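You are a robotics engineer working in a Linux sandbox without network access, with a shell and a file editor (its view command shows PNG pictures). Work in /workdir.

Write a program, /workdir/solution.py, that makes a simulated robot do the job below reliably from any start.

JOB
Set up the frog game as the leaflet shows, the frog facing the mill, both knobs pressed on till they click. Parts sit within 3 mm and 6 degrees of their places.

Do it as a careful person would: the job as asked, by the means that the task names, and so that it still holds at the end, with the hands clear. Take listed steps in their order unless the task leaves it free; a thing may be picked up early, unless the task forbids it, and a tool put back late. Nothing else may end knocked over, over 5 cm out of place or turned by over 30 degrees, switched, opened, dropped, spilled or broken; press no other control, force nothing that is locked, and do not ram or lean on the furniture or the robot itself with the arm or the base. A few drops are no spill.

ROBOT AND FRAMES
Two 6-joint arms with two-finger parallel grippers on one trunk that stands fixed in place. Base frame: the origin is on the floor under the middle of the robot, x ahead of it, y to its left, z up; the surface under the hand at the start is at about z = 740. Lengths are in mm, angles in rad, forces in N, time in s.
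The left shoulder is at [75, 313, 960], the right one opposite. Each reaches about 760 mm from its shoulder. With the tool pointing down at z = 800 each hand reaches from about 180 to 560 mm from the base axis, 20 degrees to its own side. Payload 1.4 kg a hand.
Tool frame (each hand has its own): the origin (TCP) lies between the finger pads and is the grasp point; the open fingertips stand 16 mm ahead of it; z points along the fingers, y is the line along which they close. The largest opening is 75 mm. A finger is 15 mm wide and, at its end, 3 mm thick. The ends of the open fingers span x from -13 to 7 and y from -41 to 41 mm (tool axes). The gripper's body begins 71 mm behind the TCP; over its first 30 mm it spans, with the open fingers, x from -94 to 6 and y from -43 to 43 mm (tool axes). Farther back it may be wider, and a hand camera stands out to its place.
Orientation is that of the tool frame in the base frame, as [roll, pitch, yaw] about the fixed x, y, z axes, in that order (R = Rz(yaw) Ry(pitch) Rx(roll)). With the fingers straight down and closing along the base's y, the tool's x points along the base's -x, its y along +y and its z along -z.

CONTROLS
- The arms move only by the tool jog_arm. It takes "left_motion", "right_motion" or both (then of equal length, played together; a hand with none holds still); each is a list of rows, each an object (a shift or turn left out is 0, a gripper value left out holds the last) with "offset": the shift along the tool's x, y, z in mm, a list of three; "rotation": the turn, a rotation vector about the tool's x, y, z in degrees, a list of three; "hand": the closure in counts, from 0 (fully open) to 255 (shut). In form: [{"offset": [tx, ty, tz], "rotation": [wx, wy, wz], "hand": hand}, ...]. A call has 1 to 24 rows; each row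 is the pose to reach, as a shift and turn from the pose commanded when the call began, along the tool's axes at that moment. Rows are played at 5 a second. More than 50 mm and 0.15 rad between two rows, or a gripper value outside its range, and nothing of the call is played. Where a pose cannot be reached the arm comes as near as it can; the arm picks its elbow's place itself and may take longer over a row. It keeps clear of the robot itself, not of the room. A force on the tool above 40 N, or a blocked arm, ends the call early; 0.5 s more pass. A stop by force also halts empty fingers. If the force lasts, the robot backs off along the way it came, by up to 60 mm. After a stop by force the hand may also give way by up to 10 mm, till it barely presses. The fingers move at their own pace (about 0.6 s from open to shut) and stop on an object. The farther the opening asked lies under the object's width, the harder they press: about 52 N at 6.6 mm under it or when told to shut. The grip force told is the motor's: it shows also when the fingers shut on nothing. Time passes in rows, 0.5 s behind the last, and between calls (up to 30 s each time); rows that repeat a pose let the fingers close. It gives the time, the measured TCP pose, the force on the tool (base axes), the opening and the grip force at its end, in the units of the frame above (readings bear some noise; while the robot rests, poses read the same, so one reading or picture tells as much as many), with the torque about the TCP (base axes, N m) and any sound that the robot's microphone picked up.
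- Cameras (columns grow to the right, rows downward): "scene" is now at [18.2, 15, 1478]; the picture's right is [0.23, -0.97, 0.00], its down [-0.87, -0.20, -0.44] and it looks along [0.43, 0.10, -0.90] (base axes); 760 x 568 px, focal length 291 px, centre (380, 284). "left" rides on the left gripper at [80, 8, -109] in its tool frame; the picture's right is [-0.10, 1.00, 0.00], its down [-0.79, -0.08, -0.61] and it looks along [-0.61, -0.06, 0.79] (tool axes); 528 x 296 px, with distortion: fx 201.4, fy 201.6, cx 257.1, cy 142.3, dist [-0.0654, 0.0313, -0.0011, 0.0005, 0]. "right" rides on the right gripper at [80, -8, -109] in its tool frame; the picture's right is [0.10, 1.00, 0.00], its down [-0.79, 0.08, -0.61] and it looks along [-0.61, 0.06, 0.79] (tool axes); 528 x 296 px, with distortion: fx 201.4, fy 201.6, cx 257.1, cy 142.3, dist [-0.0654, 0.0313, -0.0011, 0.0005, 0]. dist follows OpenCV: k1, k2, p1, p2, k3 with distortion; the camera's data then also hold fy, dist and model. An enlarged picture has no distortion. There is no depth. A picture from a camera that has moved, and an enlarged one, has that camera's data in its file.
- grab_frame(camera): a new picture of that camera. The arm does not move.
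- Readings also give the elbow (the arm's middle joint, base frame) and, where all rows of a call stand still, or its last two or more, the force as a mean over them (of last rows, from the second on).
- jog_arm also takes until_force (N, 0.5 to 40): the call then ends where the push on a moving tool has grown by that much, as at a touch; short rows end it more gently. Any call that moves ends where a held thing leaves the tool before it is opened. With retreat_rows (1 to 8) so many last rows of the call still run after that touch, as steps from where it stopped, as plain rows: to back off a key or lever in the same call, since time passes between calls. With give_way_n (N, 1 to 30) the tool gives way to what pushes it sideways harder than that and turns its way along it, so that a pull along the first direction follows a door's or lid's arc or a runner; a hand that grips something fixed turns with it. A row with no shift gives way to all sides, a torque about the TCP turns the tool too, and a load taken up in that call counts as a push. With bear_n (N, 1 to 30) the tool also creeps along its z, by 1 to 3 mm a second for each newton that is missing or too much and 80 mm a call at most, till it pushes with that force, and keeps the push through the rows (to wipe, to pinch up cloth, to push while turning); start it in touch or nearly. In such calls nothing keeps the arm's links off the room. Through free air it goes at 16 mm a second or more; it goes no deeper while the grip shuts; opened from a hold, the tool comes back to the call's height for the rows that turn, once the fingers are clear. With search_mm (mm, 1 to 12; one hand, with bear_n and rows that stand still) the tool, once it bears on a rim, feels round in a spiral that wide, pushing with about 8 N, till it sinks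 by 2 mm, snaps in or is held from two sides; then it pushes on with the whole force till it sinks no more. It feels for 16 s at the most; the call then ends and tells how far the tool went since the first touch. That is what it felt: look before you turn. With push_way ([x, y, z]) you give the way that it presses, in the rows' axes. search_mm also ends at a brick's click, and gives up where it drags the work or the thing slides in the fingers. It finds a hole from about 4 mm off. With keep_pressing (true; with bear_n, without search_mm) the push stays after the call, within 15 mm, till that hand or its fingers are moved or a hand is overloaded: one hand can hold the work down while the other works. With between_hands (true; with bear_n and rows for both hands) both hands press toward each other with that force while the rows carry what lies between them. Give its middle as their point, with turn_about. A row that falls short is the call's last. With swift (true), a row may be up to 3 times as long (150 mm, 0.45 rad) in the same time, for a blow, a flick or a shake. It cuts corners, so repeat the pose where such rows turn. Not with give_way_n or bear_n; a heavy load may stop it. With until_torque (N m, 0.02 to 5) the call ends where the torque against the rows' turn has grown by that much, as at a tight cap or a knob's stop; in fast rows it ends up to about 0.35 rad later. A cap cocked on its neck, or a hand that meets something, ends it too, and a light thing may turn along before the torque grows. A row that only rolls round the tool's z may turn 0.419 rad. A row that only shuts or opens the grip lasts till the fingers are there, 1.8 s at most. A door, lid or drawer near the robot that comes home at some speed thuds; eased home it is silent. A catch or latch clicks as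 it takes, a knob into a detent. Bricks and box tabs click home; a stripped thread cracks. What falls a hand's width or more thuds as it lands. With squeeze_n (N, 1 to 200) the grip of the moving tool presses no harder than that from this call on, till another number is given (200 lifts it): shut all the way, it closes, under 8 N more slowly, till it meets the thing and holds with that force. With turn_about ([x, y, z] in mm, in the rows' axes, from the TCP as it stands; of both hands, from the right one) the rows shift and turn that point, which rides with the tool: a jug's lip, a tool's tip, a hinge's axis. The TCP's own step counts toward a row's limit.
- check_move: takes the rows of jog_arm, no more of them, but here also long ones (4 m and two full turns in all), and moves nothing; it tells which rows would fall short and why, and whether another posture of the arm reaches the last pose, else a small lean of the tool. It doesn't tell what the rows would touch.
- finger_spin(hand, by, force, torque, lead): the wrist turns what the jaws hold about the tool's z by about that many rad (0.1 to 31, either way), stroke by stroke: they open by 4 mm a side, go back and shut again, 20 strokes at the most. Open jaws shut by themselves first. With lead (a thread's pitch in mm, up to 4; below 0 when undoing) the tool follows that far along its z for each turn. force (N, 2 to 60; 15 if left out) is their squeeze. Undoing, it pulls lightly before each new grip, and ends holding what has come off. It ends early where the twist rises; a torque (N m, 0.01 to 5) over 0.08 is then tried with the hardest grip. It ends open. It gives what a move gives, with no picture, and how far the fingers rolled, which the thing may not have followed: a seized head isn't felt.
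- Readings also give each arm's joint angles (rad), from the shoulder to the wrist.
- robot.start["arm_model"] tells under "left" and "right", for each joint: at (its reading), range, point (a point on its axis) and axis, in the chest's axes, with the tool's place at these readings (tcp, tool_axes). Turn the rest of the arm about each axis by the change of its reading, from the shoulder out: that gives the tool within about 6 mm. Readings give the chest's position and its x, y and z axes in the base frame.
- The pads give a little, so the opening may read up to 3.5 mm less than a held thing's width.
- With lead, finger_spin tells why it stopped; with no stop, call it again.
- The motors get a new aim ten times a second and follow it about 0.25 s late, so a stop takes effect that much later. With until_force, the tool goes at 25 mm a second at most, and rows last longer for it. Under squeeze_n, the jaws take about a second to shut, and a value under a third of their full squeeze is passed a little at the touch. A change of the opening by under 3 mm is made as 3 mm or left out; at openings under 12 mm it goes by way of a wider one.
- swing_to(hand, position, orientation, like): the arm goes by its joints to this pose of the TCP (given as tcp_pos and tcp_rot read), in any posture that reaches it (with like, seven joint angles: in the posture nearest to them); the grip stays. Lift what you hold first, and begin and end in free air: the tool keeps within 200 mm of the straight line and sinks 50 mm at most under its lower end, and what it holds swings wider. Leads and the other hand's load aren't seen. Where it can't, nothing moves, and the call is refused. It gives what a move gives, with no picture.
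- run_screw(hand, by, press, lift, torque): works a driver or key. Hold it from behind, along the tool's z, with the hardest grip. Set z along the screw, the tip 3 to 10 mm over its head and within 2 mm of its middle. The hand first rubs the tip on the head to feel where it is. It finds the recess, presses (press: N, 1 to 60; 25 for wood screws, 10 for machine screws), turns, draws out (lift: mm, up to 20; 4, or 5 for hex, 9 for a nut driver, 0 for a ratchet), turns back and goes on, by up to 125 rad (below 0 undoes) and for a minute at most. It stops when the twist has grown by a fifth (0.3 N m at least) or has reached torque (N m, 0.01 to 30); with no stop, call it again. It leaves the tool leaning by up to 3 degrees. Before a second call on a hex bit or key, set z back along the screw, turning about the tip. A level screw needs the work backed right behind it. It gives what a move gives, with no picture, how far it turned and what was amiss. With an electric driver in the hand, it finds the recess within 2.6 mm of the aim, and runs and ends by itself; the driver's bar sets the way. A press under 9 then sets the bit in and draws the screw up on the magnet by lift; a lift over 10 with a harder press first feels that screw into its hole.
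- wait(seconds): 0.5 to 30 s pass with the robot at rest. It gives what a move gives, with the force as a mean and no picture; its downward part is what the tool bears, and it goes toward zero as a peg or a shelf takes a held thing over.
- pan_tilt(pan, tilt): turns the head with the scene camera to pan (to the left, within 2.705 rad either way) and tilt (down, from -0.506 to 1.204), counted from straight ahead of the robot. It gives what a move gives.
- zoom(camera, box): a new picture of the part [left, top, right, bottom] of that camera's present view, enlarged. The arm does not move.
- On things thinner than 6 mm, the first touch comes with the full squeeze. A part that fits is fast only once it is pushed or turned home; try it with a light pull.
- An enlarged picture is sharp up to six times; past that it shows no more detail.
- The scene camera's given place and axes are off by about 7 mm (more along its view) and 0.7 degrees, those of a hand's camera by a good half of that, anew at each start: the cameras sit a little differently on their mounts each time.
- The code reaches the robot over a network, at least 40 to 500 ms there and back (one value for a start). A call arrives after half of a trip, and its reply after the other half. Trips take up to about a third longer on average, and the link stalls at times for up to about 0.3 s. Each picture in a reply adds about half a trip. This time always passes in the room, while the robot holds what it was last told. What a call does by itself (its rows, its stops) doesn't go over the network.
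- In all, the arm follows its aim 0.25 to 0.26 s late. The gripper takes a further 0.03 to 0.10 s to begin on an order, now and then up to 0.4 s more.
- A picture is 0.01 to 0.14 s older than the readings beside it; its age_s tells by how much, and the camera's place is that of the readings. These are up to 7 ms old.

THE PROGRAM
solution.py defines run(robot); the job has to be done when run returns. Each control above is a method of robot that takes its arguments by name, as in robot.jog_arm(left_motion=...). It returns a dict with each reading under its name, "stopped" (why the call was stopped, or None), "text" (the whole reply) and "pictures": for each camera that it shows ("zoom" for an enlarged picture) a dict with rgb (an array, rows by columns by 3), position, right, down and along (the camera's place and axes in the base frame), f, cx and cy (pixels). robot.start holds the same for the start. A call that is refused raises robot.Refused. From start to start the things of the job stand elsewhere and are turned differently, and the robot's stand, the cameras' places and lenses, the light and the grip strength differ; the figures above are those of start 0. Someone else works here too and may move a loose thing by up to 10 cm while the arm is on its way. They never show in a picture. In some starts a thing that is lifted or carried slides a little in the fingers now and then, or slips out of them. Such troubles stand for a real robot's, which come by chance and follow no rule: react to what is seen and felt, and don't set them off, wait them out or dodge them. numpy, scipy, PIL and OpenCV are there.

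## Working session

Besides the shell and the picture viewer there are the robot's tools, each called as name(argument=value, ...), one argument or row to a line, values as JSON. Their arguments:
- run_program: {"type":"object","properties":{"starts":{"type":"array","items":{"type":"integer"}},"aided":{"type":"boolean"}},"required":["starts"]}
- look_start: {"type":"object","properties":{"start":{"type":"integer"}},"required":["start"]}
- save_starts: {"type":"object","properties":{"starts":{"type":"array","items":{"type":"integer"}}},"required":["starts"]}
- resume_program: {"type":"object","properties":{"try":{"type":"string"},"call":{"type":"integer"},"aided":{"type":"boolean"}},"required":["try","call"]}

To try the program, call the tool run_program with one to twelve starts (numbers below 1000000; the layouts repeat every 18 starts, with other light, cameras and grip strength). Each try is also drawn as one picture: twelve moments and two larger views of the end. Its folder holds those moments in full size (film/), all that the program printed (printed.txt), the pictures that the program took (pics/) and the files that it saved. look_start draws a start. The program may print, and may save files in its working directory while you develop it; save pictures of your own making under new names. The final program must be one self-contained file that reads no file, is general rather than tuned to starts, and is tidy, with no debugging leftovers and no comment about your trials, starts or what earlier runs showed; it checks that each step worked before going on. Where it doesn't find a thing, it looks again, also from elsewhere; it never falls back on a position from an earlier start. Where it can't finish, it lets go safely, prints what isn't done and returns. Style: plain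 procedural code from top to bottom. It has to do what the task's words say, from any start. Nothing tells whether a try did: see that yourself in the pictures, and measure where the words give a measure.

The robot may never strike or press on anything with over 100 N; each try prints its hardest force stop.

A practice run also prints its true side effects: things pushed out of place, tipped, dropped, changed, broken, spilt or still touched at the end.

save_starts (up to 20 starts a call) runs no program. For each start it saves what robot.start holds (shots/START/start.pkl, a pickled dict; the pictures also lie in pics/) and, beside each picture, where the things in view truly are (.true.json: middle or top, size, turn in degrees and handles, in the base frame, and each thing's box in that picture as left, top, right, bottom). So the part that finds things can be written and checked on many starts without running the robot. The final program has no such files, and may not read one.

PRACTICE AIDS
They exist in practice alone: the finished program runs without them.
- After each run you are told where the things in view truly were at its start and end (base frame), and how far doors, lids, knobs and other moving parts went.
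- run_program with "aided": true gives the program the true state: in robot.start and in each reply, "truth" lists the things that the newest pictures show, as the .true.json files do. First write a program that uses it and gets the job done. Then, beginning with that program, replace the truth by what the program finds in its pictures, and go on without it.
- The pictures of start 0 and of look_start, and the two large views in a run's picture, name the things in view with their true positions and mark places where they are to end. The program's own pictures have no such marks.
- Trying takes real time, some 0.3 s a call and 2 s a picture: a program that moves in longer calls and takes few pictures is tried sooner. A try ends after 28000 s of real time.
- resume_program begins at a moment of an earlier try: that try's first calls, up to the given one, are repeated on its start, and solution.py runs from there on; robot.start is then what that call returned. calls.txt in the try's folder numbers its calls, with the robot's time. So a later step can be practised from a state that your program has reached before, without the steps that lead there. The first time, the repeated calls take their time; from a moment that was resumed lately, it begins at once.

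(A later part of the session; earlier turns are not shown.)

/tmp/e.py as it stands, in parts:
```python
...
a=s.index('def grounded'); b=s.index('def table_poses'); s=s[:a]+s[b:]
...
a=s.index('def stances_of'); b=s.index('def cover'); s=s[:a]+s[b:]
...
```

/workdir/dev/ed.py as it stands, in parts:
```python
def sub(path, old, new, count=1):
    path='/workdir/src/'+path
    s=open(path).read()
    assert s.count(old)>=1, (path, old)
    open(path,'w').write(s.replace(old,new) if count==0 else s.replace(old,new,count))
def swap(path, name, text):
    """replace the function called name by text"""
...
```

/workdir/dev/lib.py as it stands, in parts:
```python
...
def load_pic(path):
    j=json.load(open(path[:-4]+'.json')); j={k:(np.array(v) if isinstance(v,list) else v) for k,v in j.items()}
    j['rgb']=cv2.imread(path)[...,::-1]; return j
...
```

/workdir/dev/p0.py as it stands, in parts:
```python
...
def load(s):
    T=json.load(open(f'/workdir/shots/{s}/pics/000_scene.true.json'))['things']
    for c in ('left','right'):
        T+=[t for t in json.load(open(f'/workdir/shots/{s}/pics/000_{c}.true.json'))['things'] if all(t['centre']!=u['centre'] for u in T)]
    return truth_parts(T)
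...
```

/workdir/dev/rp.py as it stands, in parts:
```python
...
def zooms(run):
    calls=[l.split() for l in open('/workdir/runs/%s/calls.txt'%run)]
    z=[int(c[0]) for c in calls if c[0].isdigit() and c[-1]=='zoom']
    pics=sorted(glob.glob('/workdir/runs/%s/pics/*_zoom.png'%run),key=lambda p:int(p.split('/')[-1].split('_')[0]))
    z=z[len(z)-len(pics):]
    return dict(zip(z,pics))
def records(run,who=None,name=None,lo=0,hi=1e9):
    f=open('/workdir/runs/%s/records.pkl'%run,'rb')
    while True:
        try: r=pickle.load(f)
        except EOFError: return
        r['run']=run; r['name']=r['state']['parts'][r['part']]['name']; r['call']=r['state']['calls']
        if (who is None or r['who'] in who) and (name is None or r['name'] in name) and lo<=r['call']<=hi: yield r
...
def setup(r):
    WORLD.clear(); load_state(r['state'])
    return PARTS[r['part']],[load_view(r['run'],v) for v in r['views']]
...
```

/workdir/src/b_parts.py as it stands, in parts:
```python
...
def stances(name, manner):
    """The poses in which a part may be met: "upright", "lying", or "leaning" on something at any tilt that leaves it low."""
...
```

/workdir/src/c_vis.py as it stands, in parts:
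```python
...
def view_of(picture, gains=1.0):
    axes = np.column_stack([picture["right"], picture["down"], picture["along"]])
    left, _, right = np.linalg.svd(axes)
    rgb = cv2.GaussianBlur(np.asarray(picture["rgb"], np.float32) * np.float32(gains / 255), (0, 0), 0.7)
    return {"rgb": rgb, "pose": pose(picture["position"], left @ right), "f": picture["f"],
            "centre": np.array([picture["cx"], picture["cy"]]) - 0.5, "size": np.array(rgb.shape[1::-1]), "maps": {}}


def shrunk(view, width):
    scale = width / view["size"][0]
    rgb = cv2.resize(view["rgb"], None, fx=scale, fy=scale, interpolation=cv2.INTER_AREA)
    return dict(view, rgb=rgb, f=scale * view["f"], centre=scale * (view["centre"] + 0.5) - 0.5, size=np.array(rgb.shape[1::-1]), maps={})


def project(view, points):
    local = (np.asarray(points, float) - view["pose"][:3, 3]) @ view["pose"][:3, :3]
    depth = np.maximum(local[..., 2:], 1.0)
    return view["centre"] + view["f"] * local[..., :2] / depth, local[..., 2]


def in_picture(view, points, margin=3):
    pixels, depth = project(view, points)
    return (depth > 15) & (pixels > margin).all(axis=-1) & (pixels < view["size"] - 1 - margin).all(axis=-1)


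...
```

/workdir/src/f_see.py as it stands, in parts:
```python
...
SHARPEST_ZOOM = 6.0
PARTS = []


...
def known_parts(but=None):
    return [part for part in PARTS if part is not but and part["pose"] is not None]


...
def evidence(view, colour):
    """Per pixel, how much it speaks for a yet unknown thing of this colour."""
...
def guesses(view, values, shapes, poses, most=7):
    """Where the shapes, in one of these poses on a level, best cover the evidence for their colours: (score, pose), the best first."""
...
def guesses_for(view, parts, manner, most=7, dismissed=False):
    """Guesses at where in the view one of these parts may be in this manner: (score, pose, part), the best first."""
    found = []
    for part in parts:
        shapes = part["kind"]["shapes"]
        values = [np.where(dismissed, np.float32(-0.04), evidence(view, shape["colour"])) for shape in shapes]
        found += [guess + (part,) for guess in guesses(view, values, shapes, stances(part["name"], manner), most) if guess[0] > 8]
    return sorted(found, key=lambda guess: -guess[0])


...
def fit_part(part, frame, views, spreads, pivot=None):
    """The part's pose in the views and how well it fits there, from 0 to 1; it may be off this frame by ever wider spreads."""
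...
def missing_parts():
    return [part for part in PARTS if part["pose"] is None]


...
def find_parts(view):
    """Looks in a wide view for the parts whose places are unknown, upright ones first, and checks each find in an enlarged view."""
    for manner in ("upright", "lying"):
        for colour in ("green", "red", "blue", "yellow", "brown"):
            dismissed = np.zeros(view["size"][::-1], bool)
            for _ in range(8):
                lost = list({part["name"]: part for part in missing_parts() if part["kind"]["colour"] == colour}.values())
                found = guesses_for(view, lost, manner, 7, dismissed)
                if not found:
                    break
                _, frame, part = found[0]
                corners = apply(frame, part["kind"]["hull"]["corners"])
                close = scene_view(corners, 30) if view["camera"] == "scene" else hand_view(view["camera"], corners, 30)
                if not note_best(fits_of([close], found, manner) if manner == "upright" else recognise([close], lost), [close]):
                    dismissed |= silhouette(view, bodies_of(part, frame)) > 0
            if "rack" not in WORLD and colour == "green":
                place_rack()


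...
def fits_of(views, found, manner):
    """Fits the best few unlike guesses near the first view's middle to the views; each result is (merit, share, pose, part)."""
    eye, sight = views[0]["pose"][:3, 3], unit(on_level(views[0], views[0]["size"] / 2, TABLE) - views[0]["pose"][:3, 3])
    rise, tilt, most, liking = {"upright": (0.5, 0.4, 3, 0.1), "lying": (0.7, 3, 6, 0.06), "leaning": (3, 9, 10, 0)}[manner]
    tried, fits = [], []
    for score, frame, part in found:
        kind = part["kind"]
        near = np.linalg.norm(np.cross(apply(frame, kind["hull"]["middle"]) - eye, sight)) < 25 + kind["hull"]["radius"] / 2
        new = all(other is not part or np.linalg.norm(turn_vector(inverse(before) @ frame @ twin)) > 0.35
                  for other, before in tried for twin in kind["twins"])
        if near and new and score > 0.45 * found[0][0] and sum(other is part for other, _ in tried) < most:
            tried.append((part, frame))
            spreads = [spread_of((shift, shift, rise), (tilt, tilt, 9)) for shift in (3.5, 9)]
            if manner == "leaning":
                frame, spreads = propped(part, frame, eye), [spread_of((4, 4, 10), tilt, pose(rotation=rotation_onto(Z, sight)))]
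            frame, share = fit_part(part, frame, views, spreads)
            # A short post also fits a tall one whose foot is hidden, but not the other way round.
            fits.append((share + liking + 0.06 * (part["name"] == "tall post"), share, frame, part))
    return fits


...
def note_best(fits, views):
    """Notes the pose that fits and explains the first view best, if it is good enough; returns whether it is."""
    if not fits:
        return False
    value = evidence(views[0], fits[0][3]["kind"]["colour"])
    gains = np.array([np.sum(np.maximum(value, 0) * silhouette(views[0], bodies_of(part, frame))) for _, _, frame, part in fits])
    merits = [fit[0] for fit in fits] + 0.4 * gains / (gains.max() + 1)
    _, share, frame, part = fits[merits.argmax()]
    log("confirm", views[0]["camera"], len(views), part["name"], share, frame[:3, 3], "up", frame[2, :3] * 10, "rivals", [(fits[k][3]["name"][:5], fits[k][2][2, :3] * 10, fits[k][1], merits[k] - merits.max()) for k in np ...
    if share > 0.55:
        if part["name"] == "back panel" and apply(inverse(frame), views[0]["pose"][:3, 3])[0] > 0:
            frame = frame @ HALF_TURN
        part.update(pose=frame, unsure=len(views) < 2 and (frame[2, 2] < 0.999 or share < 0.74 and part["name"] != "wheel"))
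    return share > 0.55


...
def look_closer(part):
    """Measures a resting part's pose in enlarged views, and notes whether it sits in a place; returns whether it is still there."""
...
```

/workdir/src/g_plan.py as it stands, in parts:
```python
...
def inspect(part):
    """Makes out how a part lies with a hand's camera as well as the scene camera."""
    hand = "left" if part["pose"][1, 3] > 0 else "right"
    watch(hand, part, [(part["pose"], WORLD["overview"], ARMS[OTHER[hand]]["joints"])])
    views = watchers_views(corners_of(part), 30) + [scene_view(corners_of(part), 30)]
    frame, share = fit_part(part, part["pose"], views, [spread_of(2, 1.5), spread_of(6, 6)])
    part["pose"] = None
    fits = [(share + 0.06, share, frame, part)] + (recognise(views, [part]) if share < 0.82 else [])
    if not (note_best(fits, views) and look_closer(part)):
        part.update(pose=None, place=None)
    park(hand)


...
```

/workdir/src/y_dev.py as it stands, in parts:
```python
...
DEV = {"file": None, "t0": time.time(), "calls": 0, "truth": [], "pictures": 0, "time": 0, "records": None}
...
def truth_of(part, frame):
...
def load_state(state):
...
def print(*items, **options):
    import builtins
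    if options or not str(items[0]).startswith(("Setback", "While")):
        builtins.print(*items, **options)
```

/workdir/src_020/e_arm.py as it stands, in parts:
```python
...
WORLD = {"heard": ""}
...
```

```bash
cd /workdir && cat > dev/f3.py <<'E'
# offline re-run of the first find_parts with recorded zooms
exec(open('/workdir/dev/rp.py').read())
for run in sys.argv[1:]:
    rs=list(records(run,['confirm','fits_of'],None,0,40))
    st=sorted(glob.glob('/workdir/runs/%s/state_*.pkl'%run),key=lambda p:int(p.split('_')[-1][:-4]))[0]
    WORLD.clear(); load_state(pickle.load(open(st,'rb')))
    first=rs[0]['call']; WORLD.pop('rack',None)
    def zv(c):
        v=dict(view_of(load_pic(zooms(run)[c]),WORLD['gains']['scene']),camera='scene'); v['pose']=WORLD['scene error']@v['pose']; return v
    wide=zv(first-1); zs=[zv(c) for c in sorted({r['call'] for r in rs if r['views'][0]['camera']=='scene'})]
    n=[0]
    def scene_view(points,margin=20):
        n[0]+=1
        ok=[v for v in zs if in_picture(v,points).all()]
        return min(ok,key=lambda v:np.linalg.norm(project(v,points.mean(0))[0]-v['centre'])) if ok else wide
    for p in PARTS: p['pose']=None
    out=[]
    def log(*a):
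        if a[0]=='confirm': out.append('%s %.2f %s %s'%(a[3],a[4],a[5][:2].round(),' '.join('%s%.2f/%.2f'%(r[0][0],r[2],r[3]) for r in a[9])))
    t=time.time(); find_parts(wide)
    print(run,'%.0fs'%(time.time()-t),n[0],'zooms; missing',[p['name'] for p in missing_parts()],'unsure',[p['name'] for p in known_parts() if p['unsure']],flush=True)
    s=int(run.split('start')[1])%18
    t=json.load(open(glob.glob('/workdir/shots/%d/pics/*scene*.true.json'%s)[0])); t=t if isinstance(t,list) else t.get('things',t)
    DEV['truth']=t
    bad=[(p['name'],p['pose'][:2,3].round(),truth_of(p,p['pose']).round()) for p in known_parts() if not isinstance(truth_of(p,p['pose']),str) and np.linalg.norm(truth_of(p,p['pose']))>15]
    if bad or missing_parts(): print('   BAD',bad); print('   '+'\n   '.join(out))
E
cd runs; (python ../dev/f3.py $(ls -d 018_*) > ../dev/o1.txt 2>&1 &) ; python ../dev/f3.py $(ls -d 019_*) > ../dev/o2.txt 2>&1; sleep 20; cut -c1-200 ../dev/o1.txt ../dev/o2.txt | head -70
```

```text
Still running in the background as job /tmp/bash_jobs.1000/6afe34a6c60b (pid 8401).
```

```bash
cd /workdir && cut -c1-200 dev/o1.txt dev/o2.txt | head -60; cat src/e_arm.py
```

```text
018_start0 114s 31 zooms; missing ['mill', 'wheel', 'bridge', 'bridge', 'tall post', 'short post', 'side panel', 'knob', 'knob'] unsure []
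   BAD [('frog', array([ 665., -252.]), array([ 5., 16., -1.])), ('back panel', array([540., 326.]), array([-1., 16., -0.])), ('side panel', array([540., 276.]), array([-0., 16., -0.]))]
   back panel 0.90 [540. 326.] b0.90/-0.00 s0.54/-0.54
   side panel 0.85 [540. 276.] s0.57/-0.40
   frog 0.81 [ 665. -252.] f0.80/-0.00 f0.52/-0.30
   tall post 0.93 [510. 365.] t0.93/-0.00 t0.50/-0.43
   short post 0.95 [376. 419.] s0.95/-0.00 t0.48/-0.40
   tall post 0.39 [473. 341.] t0.59/-0.20 t0.43/-0.33
018_start1 159s 35 zooms; missing ['frog', 'wheel', 'bridge', 'bridge', 'tall post', 'short post', 'short post', 'side panel', 'knob'] unsure []
   BAD []
   back panel 0.91 [543. 318.] b0.91/-0.00 s0.57/-0.52
   side panel 0.89 [543. 268.] s0.56/-0.45
   mill 0.90 [ 510. -223.] m0.90/-0.00 m0.90/-0.00
   tall post 0.29 [474. 297.] t0.29/-0.04 t0.25/-0.07
   tall post 0.29 [474. 297.] t0.29/-0.04 t0.25/-0.07
   knob 0.91 [ 531. -452.] 
   tall post 0.89 [615. 436.] t0.52/-0.39 s0.70/-0.40
018_start10 70s 29 zooms; missing ['bridge', 'bridge', 'tall post', 'short post', 'side panel', 'knob'] unsure []
   BAD [('frog', array([ 706., -248.]), array([14., -6., -1.])), ('back panel', array([555., 306.]), array([15., -4., -0.])), ('side panel', array([555., 256.]), array([15., -5., -0.]))]
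   back panel 0.92 [555. 306.] b0.92/-0.00 s0.57/-0.53
   side panel 0.86 [555. 256.] s0.57/-0.42
   frog 0.80 [ 706. -248.] f0.80/-0.00 f0.36/-0.45
   mill 0.90 [ 536. -240.] m0.90/-0.00 m0.90/-0.00
   knob 0.93 [ 370. -413.] 
   wheel 0.68 [ 400. -244.] 
   tall post 0.24 [483. 290.] t0.21/-0.06 t0.18/-0.09
   tall post 0.91 [643. 405.] t0.89/-0.02 t0.89/-0.02
   short post 0.95 [487. 442.] s0.95/-0.00 s0.61/-0.43
018_start11 121s 27 zooms; missing ['bridge', 'tall post', 'short post', 'side panel'] unsure ['short post']
   BAD [('short post', array([ 366., -141.]), array([ -57., -501.,   -0.]))]
   back panel 0.91 [546. 308.] b0.91/-0.00 s0.57/-0.52
   side panel 0.88 [545. 258.] s0.58/-0.42
   frog 0.79 [ 639. -254.] f0.78/-0.00 f0.31/-0.55
   mill 0.87 [ 509. -272.] m0.87/-0.00 m0.33/-0.56
   knob 0.89 [ 314. -263.] 
   knob 0.90 [ 515. -407.] 
   bridge 0.78 [ 752. -296.] b0.76/-0.01 b0.61/-0.17
   wheel 0.65 [ 391. -160.] w0.65/-0.00 w0.48/-0.18
   tall post 0.87 [704. 272.] t0.86/-0.01 t0.77/-0.10
   tall post 0.29 [476. 283.] t0.28/-0.05 t0.26/-0.06
   tall post 0.22 [794. -66.] t0.31/-0.01 t0.20/-0.05
   tall post 0.29 [476. 283.] t0.28/-0.05 t0.26/-0.06
   tall post 0.21 [ 381. -147.] t0.18/-0.02 t0.20/-0.03
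   tall post 0.29 [476. 283.] t0.28/-0.05 t0.26/-0.06
   tall post 0.29 [476. 283.] t0.28/-0.05 t0.26/-0.06
   bridge 0.37 [ 560. -410.] b0.30/-0.15 b0.29/-0.19
   short post 0.45 [777. -67.] s0.48/-0.01 s0.44/-0.01
   short post 0.65 [ 366. -141.] t0.45/-0.12 s0.50/-0.15
018_start13 103s 29 zooms; missing ['wheel', 'bridge', 'bridge', 'tall post', 'short post', 'side panel'] unsure ['mill', 'tall post']
019_start15 104s 30 zooms; missing ['mill', 'wheel', 'bridge', 'tall post', 'tall post', 'short post', 'short post', 'side panel', 'knob'] unsure []
   BAD []
   back panel 0.91 [545. 319.] b0.91/-0.00 s0.55/-0.55
   side panel 0.88 [545. 269.] s0.59/-0.40
   frog 0.82 [ 651. -279.] f0.81/-0.00 f0.48/-0.36
   knob 0.87 [ 369. -361.] 
   bridge 0.79 [ 641. -372.] b0.79/-0.00 b0.79/-0.00
   tall post 0.27 [476. 299.] t0.23/-0.04 t0.24/-0.06
   tall post 0.27 [476. 299.] t0.23/-0.04 t0.24/-0.06
   tall post 0.25 [ 779. -133.] t0.30/-0.05 t0.22/-0.06
   tall post 0.22 [ 784. -174.] t0.19/-0.02 t0.20/-0.10

# ---------------------------------------------------------------- moving the arms

STIFFNESS = np.array([280.0, 290.0, 180.0, 11.5, 9.5, 11.0])  # of the joints, N m / rad
PLAY = 0.0025  # the first joint's link trails its motor by this much, either way
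WORLD = {"heard": ""}
ARMS = {hand: {"errors": ERROR_MEAN, "doubt": np.diag(ERROR_SIZE ** 2), "sightings": [], "sag": np.zeros(6), "pan": 0.0, "lead": 0.0,
               "part": None, "leaving": None, "watching": False} for hand in SIDES}


class Setback(Exception):
    """A step did not work; the text says why."""


def note_joints(hand, read):
    """Notes the joints' angles at a pose as the motors tell it, allowing for the first joint's play."""
    arm = ARMS[hand]
    arm["read"], arm["joints"] = read, joints_for(hand, read)[0]
    arm["pan"] = arm["joints"][0] = np.clip(arm["pan"], arm["joints"][0] - PLAY, arm["joints"][0] + PLAY)


def take_readings(reply):
    for hand, arm in ARMS.items():
        if hand + "_tcp_pos" in reply:
            note_joints(hand, pose(reply[hand + "_tcp_pos"], Rotation.from_euler("xyz", reply[hand + "_tcp_rot"]).as_matrix()))
            arm["opening"], arm["force"] = reply[hand + "_grip_width"], np.array(reply[hand + "_wrist_force"])
            if arm["part"]:
                arm["part"]["pose"] = tool_at(hand) @ arm["hold"]
    return reply


def tool_at(hand, joints=None):
    """The tool's true pose at these joint readings, or at the present ones."""
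    joints = ARMS[hand]["joints"] if joints is None else joints
    return erring_tool(hand, joints, ARMS[hand]["errors"], gravity_torques(hand, joints))


def reach(hand, tool):
    """Joint readings that put the tool roughly at this true pose, and their slack."""
    return joints_for(hand, ARMS[hand]["from foot"] @ tool, ARMS[hand]["errors"][:6])


def joints_at(hand, tool):
    """Joint readings that put the tool at this true pose."""
    rough = joints = reach(hand, tool)[0]
    for _ in range(2):
        joints = rough - np.r_[0, ARMS[hand]["errors"][6:10] * gravity_torques(hand, joints), 0]
    return joints


def pushing(hand, tool, force=(0, 0, 0), point=None):
    """The joint aims with which the tool rests at a true pose while it pushes with a force at a point (or the TCP)."""
    joints, force = joints_at(hand, tool), np.asarray(force, float)
    wrench = np.r_[force, np.cross(np.zeros(3) if point is None else point - tool[:3, 3], force)]
    return joints + ARMS[hand]["sag"] + joint_rates(hand, joints).T @ wrench / 1000 / STIFFNESS


def hold_still(hand):
    """Names the arm's aim outright, since rows only count from the last aim."""
    arm = ARMS[hand]
    arm.update({"aim": arm["joints"], "motor aim": arm["read"], "lead": joints_for(hand, arm["read"])[0][0] - arm["pan"]})
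    try:
        take_readings(WORLD["robot"].swing_to(hand=hand, position=arm["read"][:3, 3].tolist(),
                                              orientation=Rotation.from_matrix(arm["read"][:3, :3]).as_euler("xyz").tolist()))
    except WORLD["robot"].Refused as refusal:
        log("REFUSED", refusal)
        pass


def paced(hand, way, step):
    """Joint aims along a way from the arm's present aim, so close that the tool moves a step at most between two."""
    corners = np.array([ARMS[hand]["aim"]] + list(way))
    fine = np.vstack([corners[:1]] + [np.linspace(a, b, 2 + int(np.abs(b - a).max() / 0.05))[1:] for a, b in zip(corners, corners[1:])])
    tools = [arm_chain(hand, joints)[1] for joints in fine]
    twists = np.array([twist_between(a, b) for a, b in zip(tools, tools[1:])])
    lengths = np.maximum(np.linalg.norm(twists[:, :3], axis=1) / step, np.linalg.norm(twists[:, 3:], axis=1) / min(0.125, step / 220))
    marks = np.r_[0, np.cumsum(lengths + 1e-6)]
    stops = np.linspace(0, marks[-1], int(np.ceil(marks[-1])) + 1)[1:]
    return list(np.column_stack([np.interp(stops, marks, column) for column in fine.T]))


def rows_for(hand, aims, opening):
    """The rows of one call for these joint aims; the first joint's motor leads by the play."""
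    arm, rows = ARMS[hand], []
    from_start = inverse(arm["motor aim"])
    for aim in aims:
        arm["lead"] = np.clip(arm["lead"] + 6 * (aim[0] - arm["aim"][0]), -PLAY, PLAY)
        arm["aim"], arm["motor aim"] = aim, arm_chain(hand, aim + arm["lead"] * np.eye(6)[0])[1]
        arm["pan"] = np.clip(arm["pan"], aim[0] - 3 * PLAY, aim[0] + 3 * PLAY)
        step = from_start @ arm["motor aim"]
        rows.append({"offset": step[:3, 3].tolist(), "rotation": np.degrees(turn_vector(step)).tolist()})
        if opening is not None:
            rows[-1]["hand"] = int(np.clip((WIDEST - opening) / 0.294, 0, 255))
    return rows


def play(aims, opening=None):
    """Plays lists of joint aims, one for each hand named, as rows; a stop is a setback."""
    count = max(len(rows) for rows in aims.values())
    for first in range(0, count, 24):
        motions = {hand + "_motion": rows_for(hand, (rows + rows[-1:] * count)[first:min(count, first + 24)], opening)
                   for hand, rows in aims.items()}
        try:
            reply = take_readings(WORLD["robot"].jog_arm(**motions))
        except WORLD["robot"].Refused as refusal:
            reply = {"stopped": refusal, "text": ""}
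        WORLD["heard"] += str(reply.get("heard") or "")
        if reply.get("heard"): log("HEARD", reply["heard"])
        for hand in aims:
            if reply["stopped"] or hand + " hand out of reach" in reply["text"]:
                hold_still(hand)
        if reply["stopped"]:
            raise Setback("the arm stopped: %s" % reply["stopped"])
        if "out of reach" in reply["text"] and first + 24 < count:
            raise Setback("the arm fell short")


def straight(hand, tools, start=None):
    """The joint aims that take the tool in straight lines through these true poses."""
    way = []
    for a, b in zip([tool_at(hand) if start is None else start] + tools, tools):
        twist = twist_between(a, b)
        count = 1 + int(max(np.linalg.norm(twist[:3]) / 12, np.linalg.norm(twist[3:]) / 0.1))
        way += [pushing(hand, motion(twist * k / count, a[:3, 3]) @ a) for k in range(1, count + 1)]
    return way


def move(hand, tools, step=14.0, opening=None):
    play({hand: paced(hand, straight(hand, tools), step)}, opening)


def settle(hand, tool, within=1.2, points=((0, 0, 0), (0, 0, -60)), tries=4):
    """Makes up for the arm's sag till these points of the tool rest that near to where a true pose has them."""
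    arm, wanted = ARMS[hand], joints_at(hand, tool)
    for k in range(tries + 1):
        miss = np.linalg.norm(apply(tool_at(hand), points) - apply(tool, points), axis=1).max()
        if miss < within or k == tries:
            log("  settled", k, miss)
            return
        aim = arm["aim"] + (0.9 if miss > 3 else 0.6) * (wanted - arm["joints"])
        arm["sag"] = np.clip(aim - wanted, -0.08, 0.08)
        play({hand: paced(hand, [wanted + arm["sag"]], 8)})


def set_fingers(hand, opening):
    play({hand: [ARMS[hand]["aim"]] * 2}, opening)
```

```bash
cd /workdir && kill -- -$(cat /tmp/bash_jobs.1000/6afe34a6c60b/pid); pkill -f f3.py; sed -i "s/-v\['centre'\]/-v['size']\/2/" dev/f3.py; cd runs; export OMP_NUM_THREADS=1 OPENBLAS_NUM_THREADS=1; (timeout 500 python ../dev/f3.py 018_start0 018_start1 > ../dev/o1.txt 2>&1 &) ; timeout 500 python ../dev/f3.py 018_start10 018_start11 > ../dev/o2.txt 2>&1; sleep 5; cut -c1-200 ../dev/o1.txt ../dev/o2.txt | head -50
```

```text
018_start0 11s 14 zooms; missing [] unsure []
   BAD [('frog', array([ 665., -252.]), array([ 5., 16., -1.])), ('mill', array([ 564., -221.]), array([ 4., 15.,  0.])), ('bridge', array([ 609., -354.]), array([ 5., 15., -0.])), ('bridge', array([ 
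   back panel 0.90 [540. 326.] b0.90/-0.00 s0.54/-0.54
   side panel 0.87 [540. 276.] s0.56/-0.43
   frog 0.81 [ 665. -252.] f0.80/-0.00 f0.52/-0.30
   side panel 0.87 [541. 226.] s0.56/-0.44
   mill 0.85 [ 564. -221.] m0.85/-0.00 m0.85/-0.00
   knob 0.92 [ 379. -258.] 
   knob 0.94 [ 392. -327.] 
   bridge 0.82 [ 501. -327.] b0.81/-0.00 b0.81/-0.00
   bridge 0.83 [ 609. -354.] b0.83/-0.00 b0.83/-0.00
   wheel 0.69 [ 450. -229.] w0.26/-0.49 w0.23/-0.53
   tall post 0.89 [572. 448.] t0.54/-0.36 s0.72/-0.37
   tall post 0.92 [510. 365.] s0.92/-0.15 t0.76/-0.17
   short post 0.95 [376. 419.] s0.95/-0.00 s0.43/-0.56
   short post 0.93 [395. 283.] s0.93/-0.00 s0.65/-0.32
018_start1 11s 14 zooms; missing [] unsure []
018_start10 10s 14 zooms; missing [] unsure []
   BAD [('frog', array([ 706., -248.]), array([14., -6., -1.])), ('bridge', array([ 634., -389.]), array([14., -6.,  0.])), ('tall post', array([744., 368.]), array([15., -5.,  0.])), ('short post', a
   back panel 0.92 [555. 306.] b0.92/-0.00 s0.57/-0.53
   side panel 0.86 [555. 256.] s0.55/-0.44
   frog 0.80 [ 706. -248.] f0.80/-0.00 f0.36/-0.45
   side panel 0.87 [555. 206.] s0.57/-0.43
   mill 0.90 [ 536. -240.] m0.90/-0.00 m0.90/-0.00
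   knob 0.93 [ 370. -413.] 
   knob 0.92 [ 438. -321.] 
   bridge 0.83 [ 530. -366.] b0.83/-0.00 b0.83/-0.00
   bridge 0.93 [ 634. -389.] b0.92/-0.00 b0.28/-0.83
   wheel 0.68 [ 400. -244.] 
   tall post 0.91 [643. 406.] t0.89/-0.02 t0.89/-0.02
   tall post 0.91 [744. 368.] t0.90/-0.00 t0.90/-0.01
   short post 0.95 [487. 442.] s0.95/-0.00 s0.62/-0.42
   short post 0.96 [386. 344.] s0.96/-0.00 s0.62/-0.43
018_start11 12s 15 zooms; missing [] unsure []
```

```bash
cd /workdir && sed -i "s/>15\]/>28]/" dev/f3.py; cd runs; export OMP_NUM_THREADS=1 OPENBLAS_NUM_THREADS=1; (timeout 550 python ../dev/f3.py $(ls -d 018_*) > ../dev/o1.txt 2>&1 &) ; timeout 550 python ../dev/f3.py $(ls -d 019_*) > ../dev/o2.txt 2>&1; sleep 15; cut -c1-160 ../dev/o1.txt ../dev/o2.txt | head -70
```

```text
018_start0 9s 14 zooms; missing [] unsure []
018_start1 10s 14 zooms; missing [] unsure []
018_start10 9s 14 zooms; missing [] unsure []
018_start11 12s 15 zooms; missing [] unsure []
018_start13 10s 14 zooms; missing [] unsure []
018_start14 11s 14 zooms; missing [] unsure []
018_start2 11s 15 zooms; missing [] unsure []
   BAD [('tall post', array([610., 450.]), array([ -5., 105.,   1.]))]
   back panel 0.92 [528. 311.] b0.92/-0.00 s0.61/-0.49
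   side panel 0.89 [529. 261.] s0.56/-0.44
   frog 0.82 [ 630. -232.] f0.81/-0.00 f0.68/-0.15
   side panel 0.89 [530. 211.] s0.59/-0.42
   mill 0.91 [ 532. -276.] m0.90/-0.00 m0.37/-0.58
   knob 0.90 [ 417. -451.] 
   knob 0.91 [ 449. -220.] 
   bridge 0.82 [ 525. -423.] b0.82/-0.00 b0.82/-0.00
   bridge 0.85 [ 612. -313.] b0.85/-0.00 b0.85/-0.00
   wheel 0.69 [ 323. -256.] w0.47/-0.24
   tall post 0.93 [610. 450.] t0.56/-0.38 s0.75/-0.38
   short post 0.96 [337. 360.] s0.96/-0.00 t0.49/-0.41
   short post 0.37 [ 313. -250.] t0.25/-0.04 t0.23/-0.05
   short post 0.96 [423. 345.] s0.96/-0.00 s0.57/-0.39
   tall post 0.90 [613. 346.] t0.90/-0.00 t0.89/-0.01
018_start4 10s 15 zooms; missing [] unsure ['tall post']
   BAD [('tall post', array([517., 407.]), array([-54., -37.,   0.])), ('short post', array([597., 472.]), array([76., 66.,  0.]))]
   back panel 0.90 [542. 317.] b0.90/-0.00 s0.52/-0.57
   side panel 0.88 [543. 267.] s0.58/-0.41 f0.27/-0.82
   frog 0.80 [ 639. -276.] f0.80/-0.00 f0.36/-0.51
   side panel 0.90 [544. 217.] s0.57/-0.44
   mill 0.88 [ 500. -246.] m0.88/-0.00 m0.22/-0.83
   knob 0.92 [ 331. -387.] 
   knob 0.89 [ 532. -407.] 
   bridge 0.92 [ 525. -334.] b0.92/-0.00 b0.28/-0.81
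   bridge 0.77 [ 714. -389.] b0.77/-0.00 b0.77/-0.00
   wheel 0.72 [ 372. -267.] w0.36/-0.41 w0.22/-0.60
   tall post 0.57 [517. 407.] t0.48/-0.11 t0.33/-0.32
   tall post 0.91 [775. 354.] s0.72/-0.40 t0.50/-0.43
   short post 0.94 [377. 346.] s0.94/-0.00 s0.94/-0.00
   short post 0.29 [ 364. -259.] s0.28/-0.02 s0.27/-0.07
   short post 0.89 [597. 472.] s0.89/-0.00 s0.59/-0.39
018_start6 33s 17 zooms; missing [] unsure ['tall post', 'short post']
   BAD [('tall post', array([504., 387.]), array([15., 29.,  0.])), ('short post', array([495., 388.]), array([  8., -32.,   0.]))]
   back panel 0.89 [531. 330.] b0.89/-0.00 s0.52/-0.55
   side panel 0.86 [532. 279.] s0.53/-0.45
   frog 0.80 [ 696. -256.] f0.80/-0.00 f0.38/-0.46
   side panel 0.87 [532. 229.] s0.56/-0.43
   mill 0.86 [ 489. -264.] m0.86/-0.00 m0.86/-0.00
   knob 0.89 [ 305. -351.] 
   knob 0.94 [ 566. -306.] 
   bridge 0.87 [ 493. -381.] b0.87/-0.00 b0.20/-0.81
   bridge 0.79 [ 684. -390.] b0.78/-0.00 b0.21/-0.67
   wheel 0.65 [ 324. -207.] w0.57/-0.08 w0.21/-0.51
   tall post 0.52 [489. 382.] t0.51/-0.00
   tall post 0.90 [540. 459.] t0.90/-0.01 t0.47/-0.45
   short post 0.94 [472. 432.] s0.94/-0.00 t0.48/-0.40
   short post 0.19 [ 313. -202.] s0.17/-0.06 s0.14/-0.10
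   short post 0.10 [ 681. -257.] s0.08/-0.01 s0.04/-0.06
   short post 0.67 [495. 388.] t0.54/-0.01 s0.71/-0.02
   tall post 0.64 [504. 387.] t0.50/-0.27 t0.42/-0.27
018_start7 10s 14 zooms; missing [] unsure []
018_start8 10s 15 zooms; missing ['wheel'] unsure []
   BAD []
   back panel 0.90 [536. 315.] b0.90/-0.00 s0.51/-0.57
   side panel 0.88 [537. 264.] s0.57/-0.42
   frog 0.80 [ 677. -272.] f0.80/-0.00 f0.49/-0.33
   side panel 0.89 [537. 214.] s0.58/-0.43
   mill 0.89 [ 581. -286.] m0.88/-0.00 m0.88/-0.01
   knob 0.91 [ 443. -458.] 
   knob 0.92 [ 513. -298.] 
   bridge 0.84 [ 676. -396.] b0.84/-0.00 b0.27/-0.66
```

```bash
cd /workdir && grep -hE "zooms|BAD|Error" dev/o1.txt dev/o2.txt | cut -c1-170 | tail -n +9; grep -A18 018_start8 dev/o1.txt | grep wheel; grep -h "confirm" runs/018_start4/log.txt | head -16 | grep post | cut -c1-150;  grep -h "confirm" runs/018_start6/log.txt | head -16 | grep post | cut -c1-150
```

```text
018_start4 10s 15 zooms; missing [] unsure ['tall post']
   BAD [('tall post', array([517., 407.]), array([-54., -37.,   0.])), ('short post', array([597., 472.]), array([76., 66.,  0.]))]
018_start6 33s 17 zooms; missing [] unsure ['tall post', 'short post']
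   BAD [('tall post', array([504., 387.]), array([15., 29.,  0.])), ('short post', array([495., 388.]), array([  8., -32.,   0.]))]
018_start7 10s 14 zooms; missing [] unsure []
018_start8 10s 15 zooms; missing ['wheel'] unsure []
   BAD []
018_start9 10s 14 zooms; missing [] unsure []
019_start15 10s 16 zooms; missing [] unsure []
019_start17 9s 14 zooms; missing [] unsure []
019_start20 13s 15 zooms; missing [] unsure []
   BAD [('tall post', array([621., 448.]), array([ -8., 105.,   0.]))]
019_start21 12s 15 zooms; missing [] unsure []
019_start22 20s 18 zooms; missing [] unsure ['bridge']
019_start23 10s 14 zooms; missing [] unsure []
019_start24 11s 14 zooms; missing [] unsure ['short post']
019_start26 11s 17 zooms; missing [] unsure []
019_start28 10s 14 zooms; missing [] unsure []
019_start29 12s 14 zooms; missing ['wheel'] unsure []
   BAD []
019_start30 9s 13 zooms; missing ['wheel'] unsure []
   BAD []
019_start34 9s 14 zooms; missing [] unsure []
018_start8 10s 15 zooms; missing ['wheel'] unsure []
   wheel 0.45 [ 412. -226.] w0.36/-0.13 w0.32/-0.23
20 confirm scene upright short post 214.63 [515.7 406.  740. ] -145.18 ((tall  0.49) (tall  0.57) (tall  0.28) (short 0.84)) [-0.3  6.9 -0. ]
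21 confirm scene upright tall post 156.35 [775.3 354.2 740.2] -172.25 ((tall  0.51) (tall  0.80) (tall  0.79)) [ 1.2 10.2  0.7]
22 confirm scene upright tall post 154.84 [563.3 443.9 740.1] -146.49 ((tall  0.84) (tall  0.76) (tall  0.84)) [-2.6  5.9  0.6]
23 confirm scene upright short post 133.79 [376.6 346.  740. ] -101.33 ((short 0.94) (short 0.94) (short 0.94)) [0.6 5.  0. ]
20 confirm scene upright tall post 246.29 [540.3 458.8 740.1] -118.52 ((tall  0.80) (tall  0.80) (tall  0.48) (short 0.72)) [-9.8 18.8  0.6]
21 confirm scene upright tall post 206.66 [473.9 370.6 739.9] -148.54 ((tall  0.62) (tall  0.42) (short 0.67) (short 0.43)) [-9.1 19.5  0.4]
22 confirm scene upright short post 127.51 [471.6 431.8 740.1] -174.12 ((short 0.94) (short 0.94) (short 0.94)) [-10.4  18.7   0.1]
23 confirm scene upright short post 19.05 [532.2 409.5 740.1] -109.17 ((short 0.94) (short 0.57)) [-9.8 18.4  0.1]
```

```bash
cd /workdir && awk '/^def find_parts/,/^def place_rack/' src_020/f_see.py; grep -h "confirm" runs/018_start8/log.txt runs/019_start29/log.txt runs/019_start30/log.txt | grep wheel | cut -c1-150; grep -A18 -E "start29|start30" dev/o2.txt | grep wheel
```

```text
def find_parts(view, manners=("upright", "lying")):
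    """Looks in a wide view for the parts whose places are unknown, and checks each find in an enlarged one."""
    for manner in manners:
        for colour in ("green", "red", "blue", "yellow", "brown"):
            dismissed = np.zeros(view["size"][::-1], bool)
            for _ in range(8):
                lost = {part["name"]: part for part in missing_parts() if part["kind"]["colour"] == colour}
                if not lost:
                    break
                value, found = np.where(dismissed, np.float32(-0.04), evidence(view, colour)), []
                for part in lost.values():
                    kind = part["kind"]
                    rests = {"upright": [shifted(kind["rests"][0], SLOT_FLOOR * Z * ("panel" in part["name"]))], "lying": kind["rests"],
                             "leaning": [shifted(rest, 12 * Z) for rest in kind["rests"]]}[manner]
                    found += [guess + (part,) for guess in guesses(view, value, kind["shapes"][0], stances_of(kind, rests))]
                found = sorted([guess for guess in found if guess[0] > 8], key=lambda guess: -guess[0])
                if not found:
                    break
                if not confirm(view["camera"], found, manner):
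                    dismissed |= silhouette(view, bodies_of(found[0][2], found[0][1])) > 0
            if "rack" not in WORLD and colour == "green":
                place_rack()


def confirm(camera, found, manner):
    """Fits the best few guesses at the best one's spot to an enlarged view, and notes the one that fits."""
    best_score, best_frame, best_part = found[0]
    spot, corners = (apply(best_frame, best_part["kind"]["hull"][key]) for key in ("middle", "corners"))
    view = scene_view(corners, 30) if camera == "scene" else hand_view(camera, corners, 30)
    rise, tilt, most = {"upright": (0.5, 0.4, 3), "lying": (0.7, 3, 8), "leaning": (9, 18, 12)}[manner]
    tried, fits = [], []
    for score, frame, part in found:
        kind = part["kind"]
        near = np.linalg.norm(np.cross(apply(frame, kind["hull"]["middle"]) - spot, unit(view["pose"][:3, 3] - spot))) < 35
        new = all(other is not part or np.linalg.norm(turn_vector(inverse(before) @ frame @ twin)) > 0.35
                  for other, before in tried for twin in kind["twins"])
        if near and new and score > 0.45 * best_score and sum(other is part for other, _ in tried) < most:
            tried.append((part, frame))
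            frame, share = fit_part(part, frame, [view], [spread_of((shift, shift, rise), (tilt, tilt, 9)) for shift in (3.5, 9)])
            # A short post also fits a tall one whose foot is hidden, but not the other way round.
            fits.append((share + 0.25 * score / best_score + 0.06 * (part["name"] == "tall post"), share, frame, part))
    _, share, frame, part = max(fits, key=lambda result: result[0])
    log("confirm", camera, manner, part["name"], best_score, frame[:3, 3], np.degrees(heading(frame)), [(f[3]["name"][:5], round(f[1], 2)) for f in fits], truth_of(part, frame))
    if share > 0.55:
        part.update(pose=frame, unsure=manner != "upright" or share < 0.75 and "post" in part["name"])
        if part["name"] == "back panel":
            face_writing(part, view)
    return share > 0.55


def face_writing(part, view):
    """Turns the back panel's pose so that the side with the white writing is its -x side."""
    near_side = np.sign(apply(inverse(part["pose"]), view["pose"][:3, 3])[0])
    points = apply(part["pose"], box([3 * near_side], np.arange(-110, 110, 2), np.arange(40, 76, 2)))
    points = points[~hidden(points, view["pose"][:3, 3], in_the_way(view, part))]
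    palest = sample(view["rgb"], project(view, points)[0]).min(axis=1)
    written = np.mean(palest > 1.5 * np.median(palest) + 0.05)
    log("writing", written, near_side)
    if (written > 0.03) == (near_side > 0):
        part["pose"] = part["pose"] @ pose(rotation=rot_z(np.pi))


def place_rack():
19 confirm scene upright wheel 55.60 [ 412.6 -226.4  753.4] -176.82 ((wheel 0.68) (wheel 0.68) (wheel 0.30) (wheel 0.23)) [0.6 1.6 0.4]
19 confirm scene upright wheel 104.10 [ 402.1 -163.4  753.3] -167.19 ((wheel 0.60) (wheel 0.59) (wheel 0.23) (wheel 0.47)) [12.1 -5.4  0.3]
19 confirm scene upright wheel 59.08 [ 425.6 -255.   753.4] -168.47 ((wheel 0.71) (wheel 0.71) (wheel 0.25) (wheel 0.28)) [-2.4 -5.   0.4]
019_start29 12s 14 zooms; missing ['wheel'] unsure []
   wheel 0.27 [ 410. -163.] w0.25/-0.05 w0.25/-0.08
019_start30 9s 13 zooms; missing ['wheel'] unsure []
```

```bash
cd /workdir && cat > /tmp/e.py <<'E'
exec(open('/workdir/dev/ed.py').read())
sub('f_see.py','''    for manner in ("upright", "lying"):
        for colour in ("green", "red", "blue", "yellow", "brown"):''','''    for manner, manners in (("upright", MANNERS[:1]), ("lying", MANNERS)):
        for colour in ("green", "red", "blue", "yellow", "brown"):''')
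sub('f_see.py','''                if not note_best(fits_of([close], found, manner) if manner == "upright" else recognise([close], lost), [close]):''',
'''                if not note_best(recognise([close], lost, fits_of([close], found, manner), manners), [close]):''')
swap('f_see.py','recognise','''
def recognise(views, parts, fits, manners=MANNERS):
    """Adds fits of these parts to what is in the middle of the first view, in ever less likely manners, till one fits well."""
    for manner in manners:
        if all(share < 0.82 for _, share, _, _ in fits):
            fits = fits + fits_of(views, guesses_for(shrunk(views[0], 170), parts, manner, 2), manner)
    return fits
''')
sub('f_see.py','''            frame, share = fit_part(part, frame, views, spreads)
            # A short''','''            frame, share = fit_part(part, frame, views, spreads)
            share += 0.14 * (part["name"] == "wheel")  # its thin plates show few of their edges
            # A short''')
sub('f_see.py','''share < 0.74 and part["name"] != "wheel"))''','''share < 0.74))''')
sub('f_see.py','''PARTS = []
''','''MANNERS = ("upright", "lying", "leaning")
PARTS = []
''')
sub('g_plan.py','''    fits = [(share + 0.06, share, frame, part)] + (recognise(views, [part]) if share < 0.82 else [])
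    if not (note_best(fits, views) and look_closer(part)):''','''    if not (note_best(recognise(views, [part], [(share + 0.06, share, frame, part)]), views) and look_closer(part)):''')
E
python /tmp/e.py; cd runs; export OMP_NUM_THREADS=1 OPENBLAS_NUM_THREADS=1; (timeout 550 python ../dev/f3.py 018_start4 018_start6 018_start2 > ../dev/o1.txt 2>&1 &) ; timeout 550 python ../dev/f3.py 018_start8 019_start29 019_start30 019_start22 019_start24 > ../dev/o2.txt 2>&1; sleep 5; grep -hE "zooms|BAD|Error|post|wheel" ../dev/o1.txt ../dev/o2.txt | cut -c1-160
```

```text
018_start4 12s 14 zooms; missing [] unsure []
018_start6 32s 17 zooms; missing [] unsure ['tall post']
   BAD [('tall post', array([530., 419.]), array([  5.,  33., -42.]))]
   wheel 0.79 [ 324. -207.] w0.79/-0.00 w0.79/-0.00
   tall post 0.52 [489. 382.] t0.51/-0.00
   tall post 0.90 [540. 459.] t0.90/-0.01 t0.47/-0.45
   short post 0.94 [472. 432.] s0.94/-0.00 t0.48/-0.40
   short post 0.19 [ 313. -202.] s0.17/-0.03 s0.19/-0.03
   short post 0.10 [ 681. -257.] s0.08/-0.01 s0.04/-0.06
   tall post 0.67 [530. 419.] s0.71/-0.03 s0.67/-0.04
   short post 0.79 [532. 410.] s0.78/-0.01 s0.74/-0.15
018_start2 12s 15 zooms; missing [] unsure []
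   BAD [('tall post', array([610., 450.]), array([ -5., 105.,   1.]))]
   wheel 0.83 [ 323. -256.] w0.61/-0.24
   tall post 0.93 [610. 450.] t0.56/-0.38 s0.75/-0.38
   short post 0.96 [337. 360.] s0.96/-0.00 t0.49/-0.41
   short post 0.37 [ 313. -250.] s0.34/-0.02 t0.26/-0.03
   short post 0.96 [423. 345.] s0.96/-0.00 s0.57/-0.39
   tall post 0.90 [613. 346.] t0.90/-0.00 t0.89/-0.01
018_start8 12s 15 zooms; missing [] unsure []
019_start29 15s 15 zooms; missing [] unsure ['wheel']
019_start30 8s 13 zooms; missing ['wheel'] unsure []
   BAD []
   tall post 0.92 [564. 375.] t0.92/-0.00 t0.56/-0.37
   tall post 0.92 [628. 441.] s0.87/-0.22 s0.72/-0.38
   short post 0.94 [420. 344.] s0.94/-0.00 s0.60/-0.44
   short post 0.92 [348. 266.] s0.92/-0.00 s0.69/-0.24
019_start22 13s 15 zooms; missing [] unsure ['bridge']
019_start24 12s 14 zooms; missing [] unsure ['short post']
```

```bash
cd /workdir && cat > /tmp/d.py <<'E'
exec(open('/workdir/dev/rp.py').read())
run='019_start30'
rs=list(records(run,['confirm','fits_of'],None,0,40))
r=[r for r in rs if r['name']=='wheel'][0]
part,views=setup(r)
first=rs[0]['call']
def zv(c):
    v=dict(view_of(load_pic(zooms(run)[c]),WORLD['gains']['scene']),camera='scene'); v['pose']=WORLD['scene error']@v['pose']; return v
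wide=zv(first-1)
print(r['frame'][:3,3], project(wide,r['frame'][:3,3])[0], wide['size'])
for c in ('yellow','dark'):
    e=evidence(wide,c); u=project(wide,r['frame'][:3,3])[0].astype(int)
    print(c); print((e[u[1]-8:u[1]+9:2,u[0]-12:u[0]+13:2]*10).round().astype(int))
shapes=part['kind']['shapes']
print([round(g[0],1) for g in guesses(wide,[evidence(wide,s['colour']) for s in shapes],shapes,stances('wheel','upright'))][:10])
E
python /tmp/d.py; grep -n "def likeness" -A32 src/c_vis.py; grep -n "def fill" -A32 src/c_vis.py
```

```text
[ 425.09 -255.49  753.36] [490.71 297.37] [760 568]
yellow
[[-4 -4 -4 -4 -4 -4 -4 -4 -4 -4 -4 -4 -4]
 [-4 -4 -4 -4 -4 -2  0  1  2  3  1 -4 -4]
 [-4 -4 -1  3  4  4  5  5  5  5  3 -4 -4]
 [-4 -4  2  5  5  5  5  6  6  6  3 -4 -4]
 [-4 -4  2  6  6  6  6  6  6  6  6  2 -4]
 [-4 -4 -4  6  6  6  6  5  3  3  2 -1 -4]
 [-4 -4 -3  5  3  3  3  4  5  6  5 -3 -4]
 [-4 -4 -2  5  5  5  4  2  1  0 -3 -4 -4]
 [-4 -4 -4 -2 -3 -4 -4 -4 -4 -4 -4 -4 -4]]
dark
[[-4 -4 -4 -4 -4 -4 -4 -4 -4 -4 -4 -4 -4]
 [-4 -4 -4 -4 -4 -4 -4 -4 -4 -4 -4 -4 -4]
 [-4 -4 -4 -4 -4 -4 -4 -4 -4 -4 -4 -4 -4]
 [-4 -4 -4 -4 -4 -4 -4 -4 -4 -4 -4 -4 -4]
 [-4 -4 -4 -4 -4 -4 -4 -4 -4 -4 -4 -4 -4]
 [-4 -4 -4 -4 -4 -4 -4 -4 -4 -4 -4 -4 -4]
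 [-4 -4 -4 -4 -4 -4 -4 -4 -4 -4 -4 -4 -4]
 [-4 -3 -4 -4 -4 -4 -4 -4 -4 -4 -4 -4 -4]
 [-4 -4 -4 -4 -4 -4 -4 -4 -4 -4 -4 -4 -4]]
[-0.6, -1.1, -1.6, -1.9, -2.1, -2.8, -2.8, -3.9, -4.2, -4.3]
46:def likeness(view, colour):
47-    """How much each pixel looks like a colour, from 0 to 1."""
48-    if colour not in view["maps"]:
49-        r, g, b = np.moveaxis(view["rgb"], 2, 0)
50-        top = np.maximum(np.maximum(r, g), b) + 0.04
51-        if colour == "red":
52-            value = ramp((r - np.maximum(g, b)) / top, 0.25, 0.5) * ramp(np.abs(g - b) / top, 0.24, 0.14)
53-        elif colour == "green":
54-            value = ramp((g - np.maximum(r, b)) / top, 0.06, 0.2)
55-        elif colour == "blue":
56-            value = ramp((b - r) / top, 0.25, 0.5) * ramp((b - g) / top, 0.08, 0.2)
57-        elif colour == "yellow":
58-            value = ramp((g - b) / top, 0.33, 0.52) * ramp(g / (r + 0.02), 0.62, 0.74) * ramp((r - g) / top, -0.1, -0.02)
59-        elif colour == "brown":
60-            # Lit from above it is nearly as pale as the board and the rack, so that tint counts only away from them.
61-            away = 1 - cv2.dilate(silhouette(view, furniture()), np.ones((9, 9), np.uint8))
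62-            value = ramp((r - b) / top + 0.08 * away, 0.25, 0.45) * ramp((r - g) / top + 0.06 * away, 0.1, 0.2) * ramp((g - b) / top, 0.03, 0.12)
63-        elif colour == "pale":
64-            value = ramp((r - b) / top, 0.03, 0.13) * ramp(r, 0.3, 0.75)
65-        else:
66-            value = ramp(top, 0.42, 0.16)
67-        view["maps"][colour] = value.astype(np.float32)
68-    return view["maps"][colour]
69-
70-
71-def silhouette(view, bodies):
72-    """The pixels that the bodies cover."""
73-    mask = np.zeros(view["size"][::-1], np.uint8)
74-    for shape, frame in bodies:
75-        for piece in shape["pieces"]:
76-            pixels, depth = project(view, apply(frame, piece))
77-            if (depth > 15).sum() > 2:
78-                fill(mask, pixels[depth > 15], 1)
82:def fill(image, pixels, value):
83-    cv2.fillConvexPoly(image, cv2.convexHull((np.clip(pixels, -5000, 5000) * 16).astype(np.int32)), value, shift=4)
84-
85-
86-def painted(view, shapes, frame, margin):
87-    """A small picture of the shapes at a pose, with a layer for each where it is the nearest, and the view's pixel at its corner."""
88-    pieces = [(*project(view, apply(frame, piece)), layer) for layer, shape in enumerate(shapes) for piece in shape["pieces"]]
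89-    pixels = np.clip(np.vstack([piece[0] for piece in pieces]), -view["size"], 2 * view["size"])
90-    corner = np.floor(pixels.min(axis=0)).astype(int) - margin
91-    layers = np.full(np.ceil(pixels.max(axis=0) - corner + margin + 1).astype(int)[::-1], 255, np.uint8)
92-    for pixels, _, layer in sorted(pieces, key=lambda piece: -piece[1].mean()):
93-        fill(layers, pixels - corner, layer)
94-    return (layers[..., None] == np.arange(len(shapes))).astype(np.float32), corner
95-
96-
97-def seen_edges(view, bodies, index, others, most=400):
98-    """One body's visible edge samples: points, outward normals in the picture, and whether each is on the outline."""
99-    shape, frame = bodies[index]
100-    edges, eye = shape["edges"], view["pose"][:3, 3]
101-    sight = unit(apply(inverse(frame), eye) - edges[:, :3])
102-    one, two = np.sum(edges[:, 6:9] * sight, axis=1), np.sum(edges[:, 9:] * sight, axis=1)
103-    sharp = np.sum(edges[:, 6:9] * edges[:, 9:], axis=1) < (-1 if shape["smooth"] else 0.75)
104-    outline = one * two < 0
105-    if shape is BOARD:
106-        keep, outline = one > 0.05, np.ones(len(edges), bool)
107-    else:
108-        keep = outline | (sharp & (np.minimum(one, two) > 0.08))
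109-    points = apply(frame, edges[:, :3])
110-    keep = np.flatnonzero(keep & in_picture(view, points))
111-    keep = keep[::1 + len(keep) // (2 * most)]
112-    points, edges, outline = points[keep], edges[keep], outline[keep]
113-    pixels, depth = project(view, points)
114-    along = project(view, points + 0.1 * edges[:, 3:6] @ frame[:3, :3].T)[0] - pixels
```

```bash
cd /workdir && cat > /tmp/e.py <<'E'
exec(open('/workdir/dev/ed.py').read())
sub('f_see.py','''        shapes = part["kind"]["shapes"]
        values''','''        shapes = [shape for shape in part["kind"]["shapes"] if np.median(shape["half"]) > 5]
        values''')
sub('f_see.py','''            for _ in range(8):
                lost''','''            for _ in range(10):
                lost''')
sub('f_see.py','''                if not note_best(recognise([close], lost, fits_of([close], found, manner), manners), [close]):
                    dismissed''','''                if note_best(recognise([close], lost, fits_of([close], found, manner), manners), [close]):
                    dismissed[:] = False
                else:
                    dismissed''')
E
python /tmp/e.py; cd runs; export OMP_NUM_THREADS=1 OPENBLAS_NUM_THREADS=1; (timeout 550 python ../dev/f3.py $(ls -d 018_*) > ../dev/o1.txt 2>&1 &) ; timeout 550 python ../dev/f3.py $(ls -d 019_*) > ../dev/o2.txt 2>&1; sleep 25; grep -hE "zooms|BAD|Error" ../dev/o1.txt ../dev/o2.txt | cut -c1-130
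```

```text
018_start0 10s 14 zooms; missing [] unsure []
018_start1 11s 14 zooms; missing [] unsure []
018_start10 10s 14 zooms; missing [] unsure []
018_start11 13s 14 zooms; missing [] unsure []
018_start13 11s 14 zooms; missing [] unsure []
018_start14 11s 14 zooms; missing [] unsure []
018_start2 12s 15 zooms; missing [] unsure []
   BAD [('tall post', array([610., 450.]), array([ -5., 105.,   1.]))]
018_start4 11s 15 zooms; missing [] unsure ['tall post']
   BAD [('tall post', array([518., 407.]), array([-53., -37.,   1.])), ('short post', array([598., 472.]), array([76., 66.,  0.]))
018_start6 11s 14 zooms; missing [] unsure []
018_start7 10s 14 zooms; missing [] unsure []
018_start8 10s 15 zooms; missing [] unsure []
018_start9 11s 14 zooms; missing [] unsure []
019_start15 12s 16 zooms; missing [] unsure []
019_start17 11s 14 zooms; missing [] unsure []
019_start20 15s 16 zooms; missing [] unsure []
   BAD [('tall post', array([621., 448.]), array([ -8., 105.,   1.]))]
019_start21 14s 15 zooms; missing [] unsure []
019_start22 17s 19 zooms; missing [] unsure ['bridge']
019_start23 11s 14 zooms; missing [] unsure []
019_start24 13s 15 zooms; missing [] unsure ['short post']
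019_start26 15s 19 zooms; missing [] unsure []
019_start28 10s 14 zooms; missing [] unsure []
019_start29 13s 15 zooms; missing [] unsure ['wheel']
019_start30 9s 14 zooms; missing [] unsure []
019_start34 8s 14 zooms; missing [] unsure []
```

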